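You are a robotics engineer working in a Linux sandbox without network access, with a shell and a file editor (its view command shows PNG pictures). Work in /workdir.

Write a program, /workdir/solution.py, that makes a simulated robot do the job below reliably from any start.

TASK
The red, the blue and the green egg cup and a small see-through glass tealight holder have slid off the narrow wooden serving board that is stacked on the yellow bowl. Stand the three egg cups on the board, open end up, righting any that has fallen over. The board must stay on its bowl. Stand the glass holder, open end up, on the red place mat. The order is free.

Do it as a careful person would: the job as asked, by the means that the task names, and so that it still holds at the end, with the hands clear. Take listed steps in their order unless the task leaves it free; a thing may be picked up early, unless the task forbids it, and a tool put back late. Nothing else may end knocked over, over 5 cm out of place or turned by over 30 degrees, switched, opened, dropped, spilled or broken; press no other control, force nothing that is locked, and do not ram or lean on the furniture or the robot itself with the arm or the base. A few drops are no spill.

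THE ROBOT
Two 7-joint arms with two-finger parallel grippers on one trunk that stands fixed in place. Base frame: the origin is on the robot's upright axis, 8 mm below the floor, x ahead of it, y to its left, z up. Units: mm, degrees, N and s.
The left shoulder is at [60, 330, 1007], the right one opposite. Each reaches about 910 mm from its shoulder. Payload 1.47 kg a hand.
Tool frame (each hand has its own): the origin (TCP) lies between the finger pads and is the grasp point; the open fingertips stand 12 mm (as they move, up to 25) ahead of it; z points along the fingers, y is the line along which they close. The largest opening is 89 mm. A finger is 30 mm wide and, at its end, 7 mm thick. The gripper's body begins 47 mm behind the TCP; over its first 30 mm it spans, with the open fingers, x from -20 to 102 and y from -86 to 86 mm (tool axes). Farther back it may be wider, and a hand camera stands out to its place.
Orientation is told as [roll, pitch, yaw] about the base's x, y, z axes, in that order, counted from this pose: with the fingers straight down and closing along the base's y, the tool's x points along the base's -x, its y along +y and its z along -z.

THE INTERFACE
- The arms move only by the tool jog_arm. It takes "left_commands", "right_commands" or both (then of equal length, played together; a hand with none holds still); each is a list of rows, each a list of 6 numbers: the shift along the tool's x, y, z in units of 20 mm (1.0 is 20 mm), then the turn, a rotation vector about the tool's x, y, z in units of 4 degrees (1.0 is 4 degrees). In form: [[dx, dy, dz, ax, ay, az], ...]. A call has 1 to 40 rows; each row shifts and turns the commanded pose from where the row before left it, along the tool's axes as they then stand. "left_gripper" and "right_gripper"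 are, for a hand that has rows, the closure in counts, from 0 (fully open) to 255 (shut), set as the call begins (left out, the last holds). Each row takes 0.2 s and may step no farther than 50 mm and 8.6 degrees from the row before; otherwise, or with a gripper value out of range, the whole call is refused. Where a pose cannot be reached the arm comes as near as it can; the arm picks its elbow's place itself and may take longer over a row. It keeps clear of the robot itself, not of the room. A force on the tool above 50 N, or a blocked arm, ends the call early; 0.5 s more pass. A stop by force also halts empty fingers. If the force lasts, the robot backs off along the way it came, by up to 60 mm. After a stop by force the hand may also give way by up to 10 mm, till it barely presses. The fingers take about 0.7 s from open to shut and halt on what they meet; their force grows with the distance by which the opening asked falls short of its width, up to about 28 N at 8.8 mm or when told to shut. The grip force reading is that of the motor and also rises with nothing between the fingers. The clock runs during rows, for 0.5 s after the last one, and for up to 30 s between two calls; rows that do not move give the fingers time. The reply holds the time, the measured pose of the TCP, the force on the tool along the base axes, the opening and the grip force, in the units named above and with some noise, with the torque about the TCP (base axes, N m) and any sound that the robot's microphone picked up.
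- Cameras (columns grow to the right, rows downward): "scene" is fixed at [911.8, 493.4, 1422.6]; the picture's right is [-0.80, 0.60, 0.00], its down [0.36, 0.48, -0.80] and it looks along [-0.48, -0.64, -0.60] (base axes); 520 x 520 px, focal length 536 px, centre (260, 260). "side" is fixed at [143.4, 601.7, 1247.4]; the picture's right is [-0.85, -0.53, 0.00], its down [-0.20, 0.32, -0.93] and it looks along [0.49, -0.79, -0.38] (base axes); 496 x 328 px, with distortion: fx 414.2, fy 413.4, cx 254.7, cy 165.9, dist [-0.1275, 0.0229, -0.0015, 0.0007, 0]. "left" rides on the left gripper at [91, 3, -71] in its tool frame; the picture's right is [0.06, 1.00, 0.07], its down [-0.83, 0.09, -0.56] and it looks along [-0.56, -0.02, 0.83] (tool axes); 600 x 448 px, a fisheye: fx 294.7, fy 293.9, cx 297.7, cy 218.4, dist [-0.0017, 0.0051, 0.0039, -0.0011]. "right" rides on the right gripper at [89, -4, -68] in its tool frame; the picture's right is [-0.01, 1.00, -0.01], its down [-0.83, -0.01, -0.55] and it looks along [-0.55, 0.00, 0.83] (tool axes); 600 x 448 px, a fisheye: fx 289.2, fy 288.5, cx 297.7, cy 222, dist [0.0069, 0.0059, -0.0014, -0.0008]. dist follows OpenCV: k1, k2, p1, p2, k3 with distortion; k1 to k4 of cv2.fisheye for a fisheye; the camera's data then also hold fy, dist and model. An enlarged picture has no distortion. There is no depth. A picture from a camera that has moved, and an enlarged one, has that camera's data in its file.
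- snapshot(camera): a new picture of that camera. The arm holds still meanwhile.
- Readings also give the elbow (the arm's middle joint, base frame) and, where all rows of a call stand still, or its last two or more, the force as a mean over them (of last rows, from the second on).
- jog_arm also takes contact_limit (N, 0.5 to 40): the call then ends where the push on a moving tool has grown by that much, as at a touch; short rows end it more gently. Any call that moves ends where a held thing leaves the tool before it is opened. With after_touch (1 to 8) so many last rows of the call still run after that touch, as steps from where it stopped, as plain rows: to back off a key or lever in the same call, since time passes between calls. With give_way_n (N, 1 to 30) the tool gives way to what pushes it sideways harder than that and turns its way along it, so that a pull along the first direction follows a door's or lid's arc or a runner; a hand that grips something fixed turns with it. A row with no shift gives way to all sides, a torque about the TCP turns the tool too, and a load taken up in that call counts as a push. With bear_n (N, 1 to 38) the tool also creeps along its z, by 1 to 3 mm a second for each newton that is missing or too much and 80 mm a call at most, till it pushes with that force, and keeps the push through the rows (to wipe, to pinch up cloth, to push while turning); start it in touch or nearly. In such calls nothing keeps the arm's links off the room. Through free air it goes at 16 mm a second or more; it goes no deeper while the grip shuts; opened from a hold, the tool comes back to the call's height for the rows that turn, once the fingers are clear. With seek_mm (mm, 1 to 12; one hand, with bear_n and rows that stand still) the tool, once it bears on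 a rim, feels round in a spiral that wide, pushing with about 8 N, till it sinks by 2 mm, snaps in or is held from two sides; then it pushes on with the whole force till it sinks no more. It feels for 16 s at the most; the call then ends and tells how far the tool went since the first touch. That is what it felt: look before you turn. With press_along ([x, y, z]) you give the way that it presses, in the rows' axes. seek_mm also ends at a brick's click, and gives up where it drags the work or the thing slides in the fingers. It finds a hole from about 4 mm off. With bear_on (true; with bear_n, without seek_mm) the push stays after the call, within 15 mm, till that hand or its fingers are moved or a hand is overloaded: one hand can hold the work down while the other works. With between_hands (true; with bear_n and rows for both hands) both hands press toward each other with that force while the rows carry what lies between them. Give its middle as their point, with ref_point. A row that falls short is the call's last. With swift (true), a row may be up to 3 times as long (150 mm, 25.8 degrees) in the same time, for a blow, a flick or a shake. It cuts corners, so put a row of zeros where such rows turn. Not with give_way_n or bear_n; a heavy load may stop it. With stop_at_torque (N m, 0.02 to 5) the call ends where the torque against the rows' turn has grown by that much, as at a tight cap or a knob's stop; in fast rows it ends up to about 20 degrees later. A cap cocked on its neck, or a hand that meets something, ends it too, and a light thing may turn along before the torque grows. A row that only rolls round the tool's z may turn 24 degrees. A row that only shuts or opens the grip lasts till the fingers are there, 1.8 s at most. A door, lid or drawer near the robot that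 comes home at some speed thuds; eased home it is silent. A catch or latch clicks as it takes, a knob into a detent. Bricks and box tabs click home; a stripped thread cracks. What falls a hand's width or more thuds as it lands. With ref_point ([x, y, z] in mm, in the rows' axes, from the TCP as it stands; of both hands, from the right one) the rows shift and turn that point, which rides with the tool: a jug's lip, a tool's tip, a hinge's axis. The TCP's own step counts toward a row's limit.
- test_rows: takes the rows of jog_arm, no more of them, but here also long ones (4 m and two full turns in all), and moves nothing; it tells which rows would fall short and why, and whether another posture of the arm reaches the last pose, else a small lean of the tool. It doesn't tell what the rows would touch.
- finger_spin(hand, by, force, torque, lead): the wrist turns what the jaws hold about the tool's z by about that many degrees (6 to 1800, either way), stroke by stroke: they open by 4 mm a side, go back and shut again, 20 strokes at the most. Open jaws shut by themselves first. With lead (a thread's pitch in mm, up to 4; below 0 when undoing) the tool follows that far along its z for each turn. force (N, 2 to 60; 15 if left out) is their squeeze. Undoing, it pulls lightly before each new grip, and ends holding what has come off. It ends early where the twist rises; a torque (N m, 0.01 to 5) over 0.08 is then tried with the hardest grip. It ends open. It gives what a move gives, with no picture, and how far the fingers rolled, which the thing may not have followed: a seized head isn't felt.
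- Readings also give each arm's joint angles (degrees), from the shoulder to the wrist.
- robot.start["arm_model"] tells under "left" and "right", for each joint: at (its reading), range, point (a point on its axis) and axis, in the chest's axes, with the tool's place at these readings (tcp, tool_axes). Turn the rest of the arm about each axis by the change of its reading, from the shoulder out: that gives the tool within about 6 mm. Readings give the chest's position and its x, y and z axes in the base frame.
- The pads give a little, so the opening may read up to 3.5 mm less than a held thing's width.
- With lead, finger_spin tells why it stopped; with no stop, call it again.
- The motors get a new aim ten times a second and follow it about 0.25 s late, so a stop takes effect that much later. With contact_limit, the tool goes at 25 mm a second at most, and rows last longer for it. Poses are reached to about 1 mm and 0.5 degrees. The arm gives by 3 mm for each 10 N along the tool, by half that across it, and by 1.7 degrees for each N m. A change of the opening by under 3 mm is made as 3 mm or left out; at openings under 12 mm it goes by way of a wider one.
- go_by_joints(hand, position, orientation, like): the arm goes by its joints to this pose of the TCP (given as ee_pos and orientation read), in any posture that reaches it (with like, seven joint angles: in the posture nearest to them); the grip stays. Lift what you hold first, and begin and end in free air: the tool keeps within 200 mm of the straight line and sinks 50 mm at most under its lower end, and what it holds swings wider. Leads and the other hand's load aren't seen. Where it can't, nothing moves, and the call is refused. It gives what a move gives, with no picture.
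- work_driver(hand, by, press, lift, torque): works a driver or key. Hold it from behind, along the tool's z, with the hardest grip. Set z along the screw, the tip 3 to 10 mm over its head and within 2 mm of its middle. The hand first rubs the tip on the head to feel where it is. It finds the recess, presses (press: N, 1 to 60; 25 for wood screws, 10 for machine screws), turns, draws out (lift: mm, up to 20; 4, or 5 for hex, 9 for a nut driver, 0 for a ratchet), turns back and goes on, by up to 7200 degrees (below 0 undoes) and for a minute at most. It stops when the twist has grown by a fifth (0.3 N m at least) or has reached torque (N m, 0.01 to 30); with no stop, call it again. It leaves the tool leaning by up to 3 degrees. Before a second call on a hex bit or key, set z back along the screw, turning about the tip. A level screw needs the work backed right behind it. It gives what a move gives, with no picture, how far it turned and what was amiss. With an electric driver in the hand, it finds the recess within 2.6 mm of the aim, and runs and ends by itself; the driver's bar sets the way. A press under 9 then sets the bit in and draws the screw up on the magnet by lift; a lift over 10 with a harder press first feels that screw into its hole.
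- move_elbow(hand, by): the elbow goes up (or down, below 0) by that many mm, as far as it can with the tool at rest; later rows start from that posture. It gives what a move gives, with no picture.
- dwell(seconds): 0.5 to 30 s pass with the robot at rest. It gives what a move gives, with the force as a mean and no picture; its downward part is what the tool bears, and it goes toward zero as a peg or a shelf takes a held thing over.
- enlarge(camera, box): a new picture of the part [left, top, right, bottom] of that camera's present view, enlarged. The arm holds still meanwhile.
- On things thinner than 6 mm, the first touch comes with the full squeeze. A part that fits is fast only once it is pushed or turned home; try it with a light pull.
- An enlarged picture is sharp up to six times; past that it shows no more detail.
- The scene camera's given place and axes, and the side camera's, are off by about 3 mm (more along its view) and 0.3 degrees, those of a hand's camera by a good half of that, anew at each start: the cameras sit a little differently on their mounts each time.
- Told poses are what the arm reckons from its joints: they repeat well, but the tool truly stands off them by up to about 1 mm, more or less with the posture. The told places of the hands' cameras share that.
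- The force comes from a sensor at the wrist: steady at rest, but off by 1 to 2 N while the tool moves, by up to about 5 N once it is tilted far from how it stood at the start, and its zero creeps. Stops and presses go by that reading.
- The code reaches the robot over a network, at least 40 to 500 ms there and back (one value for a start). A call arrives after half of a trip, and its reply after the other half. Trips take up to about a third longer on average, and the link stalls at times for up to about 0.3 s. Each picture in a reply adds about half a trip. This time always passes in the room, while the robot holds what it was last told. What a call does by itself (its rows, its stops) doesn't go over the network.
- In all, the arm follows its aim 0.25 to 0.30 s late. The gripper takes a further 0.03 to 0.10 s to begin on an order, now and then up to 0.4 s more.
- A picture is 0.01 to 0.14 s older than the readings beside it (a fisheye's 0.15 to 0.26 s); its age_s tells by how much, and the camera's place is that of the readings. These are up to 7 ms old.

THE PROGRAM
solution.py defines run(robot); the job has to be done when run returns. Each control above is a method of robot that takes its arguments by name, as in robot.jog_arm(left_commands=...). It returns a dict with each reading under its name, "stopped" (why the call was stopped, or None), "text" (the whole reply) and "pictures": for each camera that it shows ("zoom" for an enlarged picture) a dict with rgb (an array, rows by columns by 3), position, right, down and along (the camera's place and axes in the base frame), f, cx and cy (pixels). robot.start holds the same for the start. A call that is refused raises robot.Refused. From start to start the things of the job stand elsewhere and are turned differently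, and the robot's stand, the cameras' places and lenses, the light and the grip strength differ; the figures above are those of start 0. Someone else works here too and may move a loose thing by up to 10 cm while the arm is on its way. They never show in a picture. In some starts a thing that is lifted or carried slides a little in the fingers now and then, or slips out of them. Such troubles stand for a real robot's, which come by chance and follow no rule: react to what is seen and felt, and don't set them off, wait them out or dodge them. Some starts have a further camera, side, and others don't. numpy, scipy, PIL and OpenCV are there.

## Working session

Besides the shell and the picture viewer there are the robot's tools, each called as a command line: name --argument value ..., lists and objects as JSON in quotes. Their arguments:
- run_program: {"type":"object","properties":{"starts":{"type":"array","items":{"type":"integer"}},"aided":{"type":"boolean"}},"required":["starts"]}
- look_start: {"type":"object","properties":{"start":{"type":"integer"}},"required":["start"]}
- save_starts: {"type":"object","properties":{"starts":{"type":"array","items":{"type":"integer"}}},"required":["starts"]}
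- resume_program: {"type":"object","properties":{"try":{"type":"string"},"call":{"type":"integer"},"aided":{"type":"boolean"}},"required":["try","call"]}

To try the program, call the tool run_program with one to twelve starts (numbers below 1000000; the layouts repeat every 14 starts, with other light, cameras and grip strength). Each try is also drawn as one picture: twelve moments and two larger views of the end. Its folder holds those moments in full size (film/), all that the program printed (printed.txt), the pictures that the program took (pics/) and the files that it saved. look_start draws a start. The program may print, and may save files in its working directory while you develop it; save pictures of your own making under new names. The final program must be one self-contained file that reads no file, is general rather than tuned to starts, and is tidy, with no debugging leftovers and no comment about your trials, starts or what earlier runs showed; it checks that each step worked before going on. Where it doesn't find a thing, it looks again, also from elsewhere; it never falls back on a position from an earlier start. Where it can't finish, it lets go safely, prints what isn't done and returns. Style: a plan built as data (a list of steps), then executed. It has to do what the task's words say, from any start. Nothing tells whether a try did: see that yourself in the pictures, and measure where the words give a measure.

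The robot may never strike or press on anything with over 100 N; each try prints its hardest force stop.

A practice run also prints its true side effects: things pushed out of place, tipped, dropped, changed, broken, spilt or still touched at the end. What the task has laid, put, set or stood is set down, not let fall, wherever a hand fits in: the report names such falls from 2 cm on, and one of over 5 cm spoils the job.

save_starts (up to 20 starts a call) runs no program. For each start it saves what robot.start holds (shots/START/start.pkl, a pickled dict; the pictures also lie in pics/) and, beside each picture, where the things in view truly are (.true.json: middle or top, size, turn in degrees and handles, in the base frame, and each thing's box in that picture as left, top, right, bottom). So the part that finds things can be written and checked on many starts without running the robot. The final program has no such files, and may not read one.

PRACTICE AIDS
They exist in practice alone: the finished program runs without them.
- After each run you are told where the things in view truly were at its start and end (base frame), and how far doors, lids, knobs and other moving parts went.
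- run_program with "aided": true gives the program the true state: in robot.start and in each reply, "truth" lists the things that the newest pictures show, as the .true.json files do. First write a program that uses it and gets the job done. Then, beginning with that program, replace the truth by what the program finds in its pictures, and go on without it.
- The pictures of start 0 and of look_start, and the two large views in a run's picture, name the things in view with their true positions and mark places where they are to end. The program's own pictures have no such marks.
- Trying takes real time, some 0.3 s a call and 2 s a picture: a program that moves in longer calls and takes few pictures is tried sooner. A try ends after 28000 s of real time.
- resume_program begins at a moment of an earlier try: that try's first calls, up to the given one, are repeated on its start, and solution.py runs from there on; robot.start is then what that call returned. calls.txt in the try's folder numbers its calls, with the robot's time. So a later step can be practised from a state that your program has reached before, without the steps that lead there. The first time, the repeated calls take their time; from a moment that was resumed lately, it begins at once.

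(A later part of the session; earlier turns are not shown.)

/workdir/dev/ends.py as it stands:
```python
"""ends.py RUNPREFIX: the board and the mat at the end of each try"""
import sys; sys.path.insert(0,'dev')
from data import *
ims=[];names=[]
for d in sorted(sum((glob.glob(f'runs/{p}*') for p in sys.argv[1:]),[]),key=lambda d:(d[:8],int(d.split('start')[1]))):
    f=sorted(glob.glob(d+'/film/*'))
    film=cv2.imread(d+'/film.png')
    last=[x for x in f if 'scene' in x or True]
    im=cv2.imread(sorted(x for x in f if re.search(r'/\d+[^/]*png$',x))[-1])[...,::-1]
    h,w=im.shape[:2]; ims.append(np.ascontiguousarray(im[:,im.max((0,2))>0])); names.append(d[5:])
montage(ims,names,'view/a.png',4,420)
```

run_program --starts '[798,799,800,801,802,803,804,805,806,807,808,809]'

```text
start 798: the program ran to its end; ended at 430 s after 181 calls; force stops 0; side effects: none; picture: runs/036_start798/film.png
truly, at the start (base frame, mm): egg cup middle [666.0, 156.0, 778.0], turned 135.0 degrees; serving board middle [643.0, -43.0, 841.0], turned 101.0 degrees; egg cup middle [552.0, 132.0, 778.0], turned 146.0 degrees; egg cup middle [724.0, 39.0, 777.0], turned 51.0 degrees; tealight holder middle [536.0, -168.0, 787.0], turned -99.0 degrees; place mat middle [658.0, -461.0, 759.0], its own corners [[495.0, -235.0, 759.0], [488.0, -682.0, 759.0], [821.0, -687.0, 759.0], [828.0, -240.0, 759.0]], 100% lying open; enamel bowl middle [645.0, -44.0, 798.0], turned -82.0 degrees
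truly, at the end (base frame, mm): egg cup middle [645.0, -44.0, 865.0], turned 150.0 degrees; serving board middle [643.0, -43.0, 841.0], turned 101.0 degrees; egg cup middle [652.0, -98.0, 865.0], turned 122.0 degrees; egg cup middle [634.0, 11.0, 865.0], turned 48.0 degrees; tealight holder middle [640.0, -475.0, 788.0], turned -133.0 degrees; place mat middle [658.0, -461.0, 759.0], its own corners [[495.0, -235.0, 759.0], [488.0, -682.0, 759.0], [821.0, -687.0, 759.0], [828.0, -240.0, 759.0]], 100% lying open
truly, parts that move: coffee mill crank turns from 0 (shut) to 360 (open) degrees: -0 at the start, -0 to -0 on the way, -0 at the end; coffee mill drawer slides from 0 (shut) to 85 (open) mm: 0 at the start, 0 to 0 on the way, 0 at the end; lighter button slides from 0 (shut) to 5 (open) mm: -0 at the start, -0 to -0 on the way, -0 at the end
Setback: the blue one is not in the fingers.

start 799: the program ran to its end; ended at 320 s after 129 calls; force stops 0; side effects: none; picture: runs/036_start799/film.png
truly, at the start (base frame, mm): egg cup middle [493.0, 187.0, 773.0], turned -122.0 degrees; serving board middle [618.0, 72.0, 836.0], turned -73.0 degrees; egg cup middle [502.0, 616.0, 773.0], turned 20.0 degrees; egg cup middle [667.0, 271.0, 772.0], turned 29.0 degrees; tealight holder middle [523.0, -93.0, 782.0], turned -84.0 degrees; place mat middle [695.0, -348.0, 753.0], its own corners [[494.0, -154.0, 754.0], [566.0, -596.0, 754.0], [895.0, -542.0, 754.0], [823.0, -101.0, 754.0]], 100% lying open; enamel bowl middle [622.0, 71.0, 793.0], turned -83.0 degrees
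truly, at the end (base frame, mm): egg cup middle [619.0, 72.0, 860.0], turned 170.0 degrees; serving board middle [618.0, 72.0, 836.0], turned -73.0 degrees; egg cup middle [634.0, 20.0, 860.0], turned -40.0 degrees; egg cup middle [601.0, 127.0, 860.0], turned -110.0 degrees; tealight holder middle [671.0, -337.0, 783.0], turned -113.0 degrees; place mat middle [695.0, -348.0, 753.0], its own corners [[494.0, -154.0, 754.0], [566.0, -596.0, 754.0], [895.0, -542.0, 754.0], [823.0, -101.0, 754.0]], 100% lying open; lighter button middle [671.0, 473.0, 778.0], slid to -0.0 (shut 0.0, open 5.0); gas lighter middle [690.0, 441.0, 764.0], turned -58.0 degrees
truly, parts that move: coffee mill crank turns from 0 (shut) to 360 (open) degrees: -0 at the start, -0 to -0 on the way, -0 at the end; coffee mill drawer slides from 0 (shut) to 85 (open) mm: 0 at the start, 0 to 0 on the way, 0 at the end; lighter button slides from 0 (shut) to 5 (open) mm: -0 at the start, -0 to -0 on the way, -0 at the end; kitchen scale tare button slides from 0 (shut) to 2 (open) mm: -0 at the start, -0 to -0 on the way, -0 at the end

start 800: the program ran to its end; ended at 294 s after 129 calls; force stops 0; side effects: none; picture: runs/036_start800/film.png
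truly, at the start (base frame, mm): egg cup middle [486.0, 148.0, 762.0], turned 68.0 degrees; serving board middle [635.0, 13.0, 824.0], turned -87.0 degrees; egg cup middle [449.0, 539.0, 762.0], turned 127.0 degrees; egg cup middle [666.0, 234.0, 761.0], turned 104.0 degrees; tealight holder middle [518.0, -132.0, 769.0], turned -87.0 degrees; place mat middle [679.0, -393.0, 741.0], its own corners [[486.0, -192.0, 741.0], [542.0, -636.0, 741.0], [872.0, -594.0, 741.0], [816.0, -151.0, 741.0]], 100% lying open; enamel bowl middle [630.0, 17.0, 781.0], turned -87.0 degrees
truly, at the end (base frame, mm): egg cup middle [637.0, -36.0, 849.0], turned 51.0 degrees; serving board middle [635.0, 13.0, 824.0], turned -87.0 degrees; egg cup middle [634.0, 19.0, 849.0], turned 90.0 degrees; egg cup middle [629.0, 72.0, 849.0], turned -170.0 degrees; tealight holder middle [660.0, -403.0, 770.0], turned -111.0 degrees; place mat middle [679.0, -393.0, 741.0], its own corners [[486.0, -192.0, 741.0], [542.0, -636.0, 741.0], [872.0, -594.0, 741.0], [816.0, -151.0, 741.0]], 100% lying open; lighter button middle [683.0, 420.0, 766.0], slid to -0.0 (shut 0.0, open 5.0); gas lighter middle [705.0, 389.0, 751.0], turned -55.0 degrees
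truly, parts that move: coffee mill crank turns from 0 (shut) to 360 (open) degrees: -0 at the start, -0 to -0 on the way, -0 at the end; coffee mill drawer slides from 0 (shut) to 85 (open) mm: 0 at the start, 0 to 0 on the way, 0 at the end; lighter button slides from 0 (shut) to 5 (open) mm: -0 at the start, -0 to -0 on the way, -0 at the end; kitchen scale tare button slides from 0 (shut) to 2 (open) mm: -0 at the start, -0 to -0 on the way, -0 at the end

start 801: the program ran to its end; ended at 359 s after 138 calls; force stops 0; side effects: none; picture: runs/036_start801/film.png
truly, at the start (base frame, mm): egg cup middle [733.0, 221.0, 773.0], turned 47.0 degrees; serving board middle [685.0, 17.0, 836.0], turned -87.0 degrees; egg cup middle [655.0, 221.0, 773.0], turned -169.0 degrees; egg cup middle [694.0, 205.0, 773.0], turned -87.0 degrees; tealight holder middle [564.0, -108.0, 781.0], turned 93.0 degrees; place mat middle [733.0, -384.0, 753.0], its own corners [[546.0, -177.0, 753.0], [589.0, -622.0, 753.0], [920.0, -590.0, 753.0], [878.0, -145.0, 753.0]], 100% lying open; enamel bowl middle [689.0, 16.0, 793.0], turned -95.0 degrees; coffee mill crank middle [905.0, 77.0, 936.0], turned to -0.0 degrees (shut 0.0, open 360.0)
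truly, at the end (base frame, mm): egg cup middle [681.0, 74.0, 860.0], turned 55.0 degrees; serving board middle [685.0, 17.0, 836.0], turned -87.0 degrees; egg cup middle [688.0, -36.0, 860.0], turned 161.0 degrees; egg cup middle [686.0, 20.0, 860.0], turned -76.0 degrees; tealight holder middle [709.0, -347.0, 782.0], turned 61.0 degrees; place mat middle [733.0, -384.0, 753.0], its own corners [[546.0, -177.0, 753.0], [589.0, -622.0, 753.0], [920.0, -590.0, 753.0], [878.0, -145.0, 753.0]], 100% lying open
truly, parts that move: coffee mill crank turns from 0 (shut) to 360 (open) degrees: -0 at the start, -0 to -0 on the way, -0 at the end; coffee mill drawer slides from 0 (shut) to 85 (open) mm: 0 at the start, 0 to 0 on the way, 0 at the end; lighter button slides from 0 (shut) to 5 (open) mm: -0 at the start, -0 to -0 on the way, -0 at the end

start 802: the program ran to its end; ended at 383 s after 158 calls; force stops 0; side effects: none; picture: runs/036_start802/film.png
truly, at the start (base frame, mm): egg cup middle [473.0, 64.0, 778.0], turned 79.0 degrees; serving board middle [611.0, 24.0, 840.0], turned -104.0 degrees; egg cup middle [698.0, 198.0, 778.0], turned -65.0 degrees; egg cup middle [674.0, 324.0, 776.0], turned -48.0 degrees; tealight holder middle [503.0, -118.0, 785.0], turned -77.0 degrees; place mat middle [652.0, -388.0, 757.0], its own corners [[469.0, -177.0, 757.0], [502.0, -623.0, 757.0], [834.0, -598.0, 757.0], [802.0, -153.0, 757.0]], 100% lying open; enamel bowl middle [610.0, 26.0, 797.0], turned -88.0 degrees
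truly, at the end (base frame, mm): egg cup middle [600.0, -28.0, 864.0], turned 85.0 degrees; serving board middle [611.0, 24.0, 840.0], turned -104.0 degrees; egg cup middle [625.0, 80.0, 864.0], turned -52.0 degrees; egg cup middle [613.0, 21.0, 864.0], turned 37.0 degrees; tealight holder middle [655.0, -407.0, 787.0], turned -131.0 degrees; place mat middle [652.0, -388.0, 757.0], its own corners [[469.0, -177.0, 757.0], [502.0, -623.0, 757.0], [834.0, -598.0, 757.0], [801.0, -153.0, 757.0]], 100% lying open; lighter button middle [716.0, 502.0, 781.0], slid to -0.0 (shut 0.0, open 5.0); gas lighter middle [721.0, 465.0, 767.0], turned -83.0 degrees
truly, parts that move: coffee mill crank turns from 0 (shut) to 360 (open) degrees: -0 at the start, -0 to -0 on the way, -0 at the end; coffee mill drawer slides from 0 (shut) to 85 (open) mm: 0 at the start, 0 to 0 on the way, 0 at the end; lighter button slides from 0 (shut) to 5 (open) mm: -0 at the start, -0 to -0 on the way, -0 at the end; kitchen scale tare button slides from 0 (shut) to 2 (open) mm: -0 at the start, -0 to -0 on the way, -0 at the end
Setback: the blue one is not where it was expected.

start 803: the program ran to its end; ended at 299 s after 132 calls; force stops 0; side effects: none; picture: runs/036_start803/film.png
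truly, at the start (base frame, mm): egg cup middle [528.0, 133.0, 775.0], turned -55.0 degrees; serving board middle [602.0, -106.0, 838.0], turned 96.0 degrees; egg cup middle [595.0, 226.0, 775.0], turned -40.0 degrees; egg cup middle [658.0, 273.0, 775.0], turned -174.0 degrees; tealight holder middle [472.0, -225.0, 783.0], turned -107.0 degrees; place mat middle [575.0, -521.0, 755.0], its own corners [[423.0, -287.0, 755.0], [394.0, -733.0, 755.0], [727.0, -754.0, 755.0], [755.0, -308.0, 755.0]], 100% lying open; enamel bowl middle [601.0, -101.0, 794.0], turned -84.0 degrees
truly, at the end (base frame, mm): egg cup middle [609.0, -157.0, 861.0], turned -61.0 degrees; serving board middle [602.0, -106.0, 838.0], turned 96.0 degrees; egg cup middle [597.0, -46.0, 861.0], turned -98.0 degrees; egg cup middle [601.0, -99.0, 861.0], turned 89.0 degrees; tealight holder middle [570.0, -557.0, 784.0], turned -144.0 degrees; place mat middle [575.0, -521.0, 755.0], its own corners [[423.0, -287.0, 755.0], [394.0, -733.0, 755.0], [727.0, -754.0, 755.0], [755.0, -308.0, 755.0]], 100% lying open; lighter button middle [763.0, 363.0, 779.0], slid to -0.0 (shut 0.0, open 5.0)
truly, parts that move: coffee mill crank turns from 0 (shut) to 360 (open) degrees: -0 at the start, -0 to -0 on the way, -0 at the end; coffee mill drawer slides from 0 (shut) to 85 (open) mm: 0 at the start, 0 to 0 on the way, 0 at the end; lighter button slides from 0 (shut) to 5 (open) mm: -0 at the start, -0 to -0 on the way, -0 at the end; kitchen scale tare button slides from 0 (shut) to 2 (open) mm: -0 at the start, -0 to -0 on the way, -0 at the end

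start 804: the program ran to its end; ended at 323 s after 130 calls; force stops 0; side effects: none; picture: runs/036_start804/film.png
truly, at the start (base frame, mm): egg cup middle [528.0, 309.0, 762.0], turned -102.0 degrees; serving board middle [668.0, 63.0, 825.0], turned 68.0 degrees; egg cup middle [687.0, 428.0, 762.0], turned -67.0 degrees; egg cup middle [656.0, 408.0, 769.0], turned -121.0 degrees; tealight holder middle [573.0, -78.0, 770.0], turned -86.0 degrees; place mat middle [733.0, -347.0, 742.0], its own corners [[541.0, -145.0, 742.0], [595.0, -589.0, 742.0], [925.0, -549.0, 742.0], [872.0, -105.0, 742.0]], 100% lying open
truly, at the end (base frame, mm): egg cup middle [669.0, 66.0, 848.0], turned 160.0 degrees; serving board middle [668.0, 63.0, 825.0], turned 68.0 degrees; egg cup middle [689.0, 116.0, 848.0], turned -60.0 degrees; egg cup middle [646.0, 15.0, 848.0], turned -165.0 degrees; tealight holder middle [709.0, -315.0, 771.0], turned -38.0 degrees; place mat middle [733.0, -347.0, 742.0], its own corners [[541.0, -145.0, 742.0], [595.0, -589.0, 742.0], [925.0, -549.0, 742.0], [872.0, -105.0, 742.0]], 100% lying open; lighter button middle [726.0, 481.0, 766.0], slid to -0.0 (shut 0.0, open 5.0); gas lighter middle [744.0, 448.0, 752.0], turned -61.0 degrees
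truly, parts that move: coffee mill crank turns from 0 (shut) to 360 (open) degrees: -0 at the start, -0 to -0 on the way, -0 at the end; coffee mill drawer slides from 0 (shut) to 85 (open) mm: 0 at the start, 0 to 0 on the way, 0 at the end; lighter button slides from 0 (shut) to 5 (open) mm: -0 at the start, -0 to -0 on the way, -0 at the end

start 805: the program ran to its end; ended at 316 s after 129 calls; force stops 0; side effects: none; picture: runs/036_start805/film.png
truly, at the start (base frame, mm): egg cup middle [697.0, 137.0, 774.0], turned 49.0 degrees; serving board middle [593.0, -92.0, 837.0], turned -72.0 degrees; egg cup middle [664.0, 283.0, 774.0], turned -2.0 degrees; egg cup middle [630.0, 94.0, 774.0], turned -96.0 degrees; tealight holder middle [467.0, -182.0, 783.0], turned -87.0 degrees; place mat middle [574.0, -486.0, 755.0], its own corners [[423.0, -252.0, 755.0], [393.0, -698.0, 755.0], [726.0, -721.0, 755.0], [755.0, -275.0, 755.0]], 100% lying open; enamel bowl middle [592.0, -86.0, 794.0], turned -104.0 degrees
truly, at the end (base frame, mm): egg cup middle [607.0, -139.0, 861.0], turned 9.0 degrees; serving board middle [593.0, -92.0, 837.0], turned -72.0 degrees; egg cup middle [590.0, -86.0, 861.0], turned -69.0 degrees; egg cup middle [575.0, -35.0, 861.0], turned 178.0 degrees; tealight holder middle [574.0, -528.0, 784.0], turned -135.0 degrees; place mat middle [574.0, -486.0, 755.0], its own corners [[423.0, -252.0, 755.0], [393.0, -698.0, 755.0], [726.0, -721.0, 755.0], [755.0, -275.0, 755.0]], 100% lying open; lighter button middle [728.0, 333.0, 779.0], slid to -0.0 (shut 0.0, open 5.0); gas lighter middle [730.0, 296.0, 765.0], turned -88.0 degrees
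truly, parts that move: coffee mill crank turns from 0 (shut) to 360 (open) degrees: -0 at the start, -0 to -0 on the way, -0 at the end; coffee mill drawer slides from 0 (shut) to 85 (open) mm: 0 at the start, 0 to 0 on the way, 0 at the end; lighter button slides from 0 (shut) to 5 (open) mm: -0 at the start, -0 to -0 on the way, -0 at the end; kitchen scale tare button slides from 0 (shut) to 2 (open) mm: -0 at the start, -0 to -0 on the way, -0 at the end

start 806: the program ran to its end; ended at 385 s after 155 calls; force stops 0; side effects: none; picture: runs/036_start806/film.png
truly, at the start (base frame, mm): egg cup middle [636.0, 313.0, 769.0], turned -169.0 degrees; serving board middle [651.0, 34.0, 832.0], turned 104.0 degrees; egg cup middle [598.0, 560.0, 769.0], turned 31.0 degrees; egg cup middle [648.0, 216.0, 769.0], turned -85.0 degrees; tealight holder middle [552.0, -102.0, 777.0], turned -73.0 degrees; place mat middle [708.0, -364.0, 749.0], its own corners [[514.0, -164.0, 749.0], [572.0, -608.0, 749.0], [902.0, -564.0, 749.0], [844.0, -121.0, 749.0]], 100% lying open; enamel bowl middle [653.0, 33.0, 789.0], turned -75.0 degrees
truly, at the end (base frame, mm): egg cup middle [665.0, -18.0, 855.0], turned 108.0 degrees; serving board middle [651.0, 34.0, 832.0], turned 104.0 degrees; egg cup middle [649.0, 34.0, 855.0], turned -8.0 degrees; egg cup middle [641.0, 86.0, 855.0], turned -97.0 degrees; tealight holder middle [683.0, -355.0, 778.0], turned -98.0 degrees; place mat middle [708.0, -364.0, 749.0], its own corners [[514.0, -164.0, 749.0], [572.0, -608.0, 749.0], [902.0, -564.0, 749.0], [844.0, -121.0, 749.0]], 100% lying open; lighter button middle [725.0, 451.0, 773.0], slid to -0.0 (shut 0.0, open 5.0); gas lighter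 middle [734.0, 415.0, 759.0], turned -76.0 degrees; stoneware mug middle [779.0, 605.0, 788.0], turned -90.0 degrees
truly, parts that move: coffee mill crank turns from 0 (shut) to 360 (open) degrees: -0 at the start, -0 to -0 on the way, -0 at the end; coffee mill drawer slides from 0 (shut) to 85 (open) mm: 0 at the start, 0 to 0 on the way, 0 at the end; lighter button slides from 0 (shut) to 5 (open) mm: -0 at the start, -0 to -0 on the way, -0 at the end; kitchen scale tare button slides from 0 (shut) to 2 (open) mm: -0 at the start, -0 to -0 on the way, -0 at the end
Setback: the green one is not where it was expected.

start 807: the program ran to its end; ended at 330 s after 129 calls; force stops 0; side effects: none; picture: runs/036_start807/film.png
truly, at the start (base frame, mm): egg cup middle [690.0, 221.0, 775.0], turned -173.0 degrees; serving board middle [597.0, 38.0, 838.0], turned 121.0 degrees; egg cup middle [507.0, 208.0, 775.0], turned 10.0 degrees; egg cup middle [620.0, 204.0, 775.0], turned -88.0 degrees; tealight holder middle [553.0, -102.0, 783.0], turned 170.0 degrees; place mat middle [647.0, -379.0, 755.0], its own corners [[464.0, -168.0, 755.0], [497.0, -614.0, 755.0], [829.0, -589.0, 755.0], [796.0, -144.0, 755.0]], 100% lying open; enamel bowl middle [597.0, 33.0, 794.0], turned -87.0 degrees; coffee mill crank middle [822.0, 73.0, 938.0], turned to -0.0 degrees (shut 0.0, open 360.0)
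truly, at the end (base frame, mm): egg cup middle [600.0, 35.0, 862.0], turned 122.0 degrees; serving board middle [597.0, 38.0, 838.0], turned 121.0 degrees; egg cup middle [571.0, 83.0, 862.0], turned 8.0 degrees; egg cup middle [627.0, -13.0, 862.0], turned -95.0 degrees; tealight holder middle [646.0, -383.0, 784.0], turned 141.0 degrees; place mat middle [647.0, -379.0, 755.0], its own corners [[464.0, -168.0, 755.0], [497.0, -614.0, 755.0], [829.0, -589.0, 755.0], [796.0, -144.0, 755.0]], 100% lying open; lighter button middle [678.0, 452.0, 779.0], slid to -0.0 (shut 0.0, open 5.0); gas lighter middle [688.0, 416.0, 765.0], turned -75.0 degrees
truly, parts that move: coffee mill crank turns from 0 (shut) to 360 (open) degrees: -0 at the start, -0 to -0 on the way, -0 at the end; coffee mill drawer slides from 0 (shut) to 85 (open) mm: 0 at the start, 0 to 0 on the way, 0 at the end; lighter button slides from 0 (shut) to 5 (open) mm: -0 at the start, -0 to -0 on the way, -0 at the end

start 808: the program ran to its end; ended at 323 s after 130 calls; force stops 0; side effects: none; picture: runs/036_start808/film.png
truly, at the start (base frame, mm): egg cup middle [668.0, 362.0, 780.0], turned 76.0 degrees; serving board middle [684.0, -34.0, 843.0], turned -91.0 degrees; egg cup middle [573.0, 211.0, 780.0], turned 55.0 degrees; egg cup middle [707.0, 152.0, 778.0], turned -8.0 degrees; tealight holder middle [562.0, -185.0, 788.0], turned -105.0 degrees; place mat middle [695.0, -463.0, 760.0], its own corners [[525.0, -242.0, 760.0], [533.0, -689.0, 760.0], [866.0, -683.0, 760.0], [858.0, -236.0, 760.0]], 100% lying open; enamel bowl middle [687.0, -36.0, 799.0], turned -107.0 degrees
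truly, at the end (base frame, mm): egg cup middle [684.0, -91.0, 866.0], turned -9.0 degrees; serving board middle [685.0, -34.0, 843.0], turned -91.0 degrees; egg cup middle [684.0, -37.0, 866.0], turned 38.0 degrees; egg cup middle [687.0, 19.0, 866.0], turned 142.0 degrees; tealight holder middle [672.0, -438.0, 789.0], turned -130.0 degrees; place mat middle [695.0, -463.0, 760.0], its own corners [[525.0, -242.0, 760.0], [533.0, -689.0, 760.0], [866.0, -683.0, 760.0], [858.0, -236.0, 760.0]], 100% lying open; lighter button middle [771.0, 414.0, 784.0], slid to -0.0 (shut 0.0, open 5.0); gas lighter middle [797.0, 387.0, 770.0], turned -45.0 degrees
truly, parts that move: coffee mill crank turns from 0 (shut) to 360 (open) degrees: -0 at the start, -0 to -0 on the way, -0 at the end; coffee mill drawer slides from 0 (shut) to 85 (open) mm: 0 at the start, 0 to 0 on the way, 0 at the end; lighter button slides from 0 (shut) to 5 (open) mm: -0 at the start, -0 to -0 on the way, -0 at the end; kitchen scale tare button slides from 0 (shut) to 2 (open) mm: -0 at the start, -0 to -0 on the way, -0 at the end

start 809: the program ran to its end; ended at 371 s after 150 calls; force stops 0; side effects: none; picture: runs/036_start809/film.png
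truly, at the start (base frame, mm): egg cup middle [541.0, 294.0, 779.0], turned 116.0 degrees; serving board middle [677.0, 12.0, 842.0], turned 90.0 degrees; egg cup middle [538.0, 145.0, 779.0], turned -164.0 degrees; egg cup middle [645.0, 112.0, 778.0], turned 131.0 degrees; tealight holder middle [566.0, -132.0, 788.0], turned -90.0 degrees; place mat middle [693.0, -416.0, 759.0], its own corners [[519.0, -198.0, 760.0], [534.0, -645.0, 760.0], [867.0, -633.0, 760.0], [852.0, -186.0, 760.0]], 100% lying open
truly, at the end (base frame, mm): egg cup middle [679.0, -40.0, 866.0], turned 83.0 degrees; serving board middle [677.0, 12.0, 842.0], turned 90.0 degrees; egg cup middle [677.0, 14.0, 866.0], turned 141.0 degrees; egg cup middle [676.0, 68.0, 866.0], turned 166.0 degrees; tealight holder middle [666.0, -366.0, 789.0], turned -109.0 degrees; place mat middle [693.0, -416.0, 759.0], its own corners [[519.0, -198.0, 760.0], [534.0, -645.0, 760.0], [867.0, -633.0, 760.0], [852.0, -186.0, 760.0]], 100% lying open; lighter button middle [756.0, 361.0, 784.0], slid to -0.0 (shut 0.0, open 5.0); gas lighter middle [782.0, 333.0, 770.0], turned -47.0 degrees
truly, parts that move: coffee mill crank turns from 0 (shut) to 360 (open) degrees: -0 at the start, -0 to -0 on the way, -0 at the end; coffee mill drawer slides from 0 (shut) to 85 (open) mm: 0 at the start, 0 to 0 on the way, 0 at the end; lighter button slides from 0 (shut) to 5 (open) mm: -0 at the start, -0 to -0 on the way, -0 at the end; kitchen scale tare button slides from 0 (shut) to 2 (open) mm: -0 at the start, -0 to -0 on the way, -0 at the end
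```

```bash
cd /workdir && python3 dev/ends.py 036 && cmp solution.py /tmp/solution_v5.py && echo same && wc solution.py
```

```text
same
 1825 10813 88814 solution.py
```

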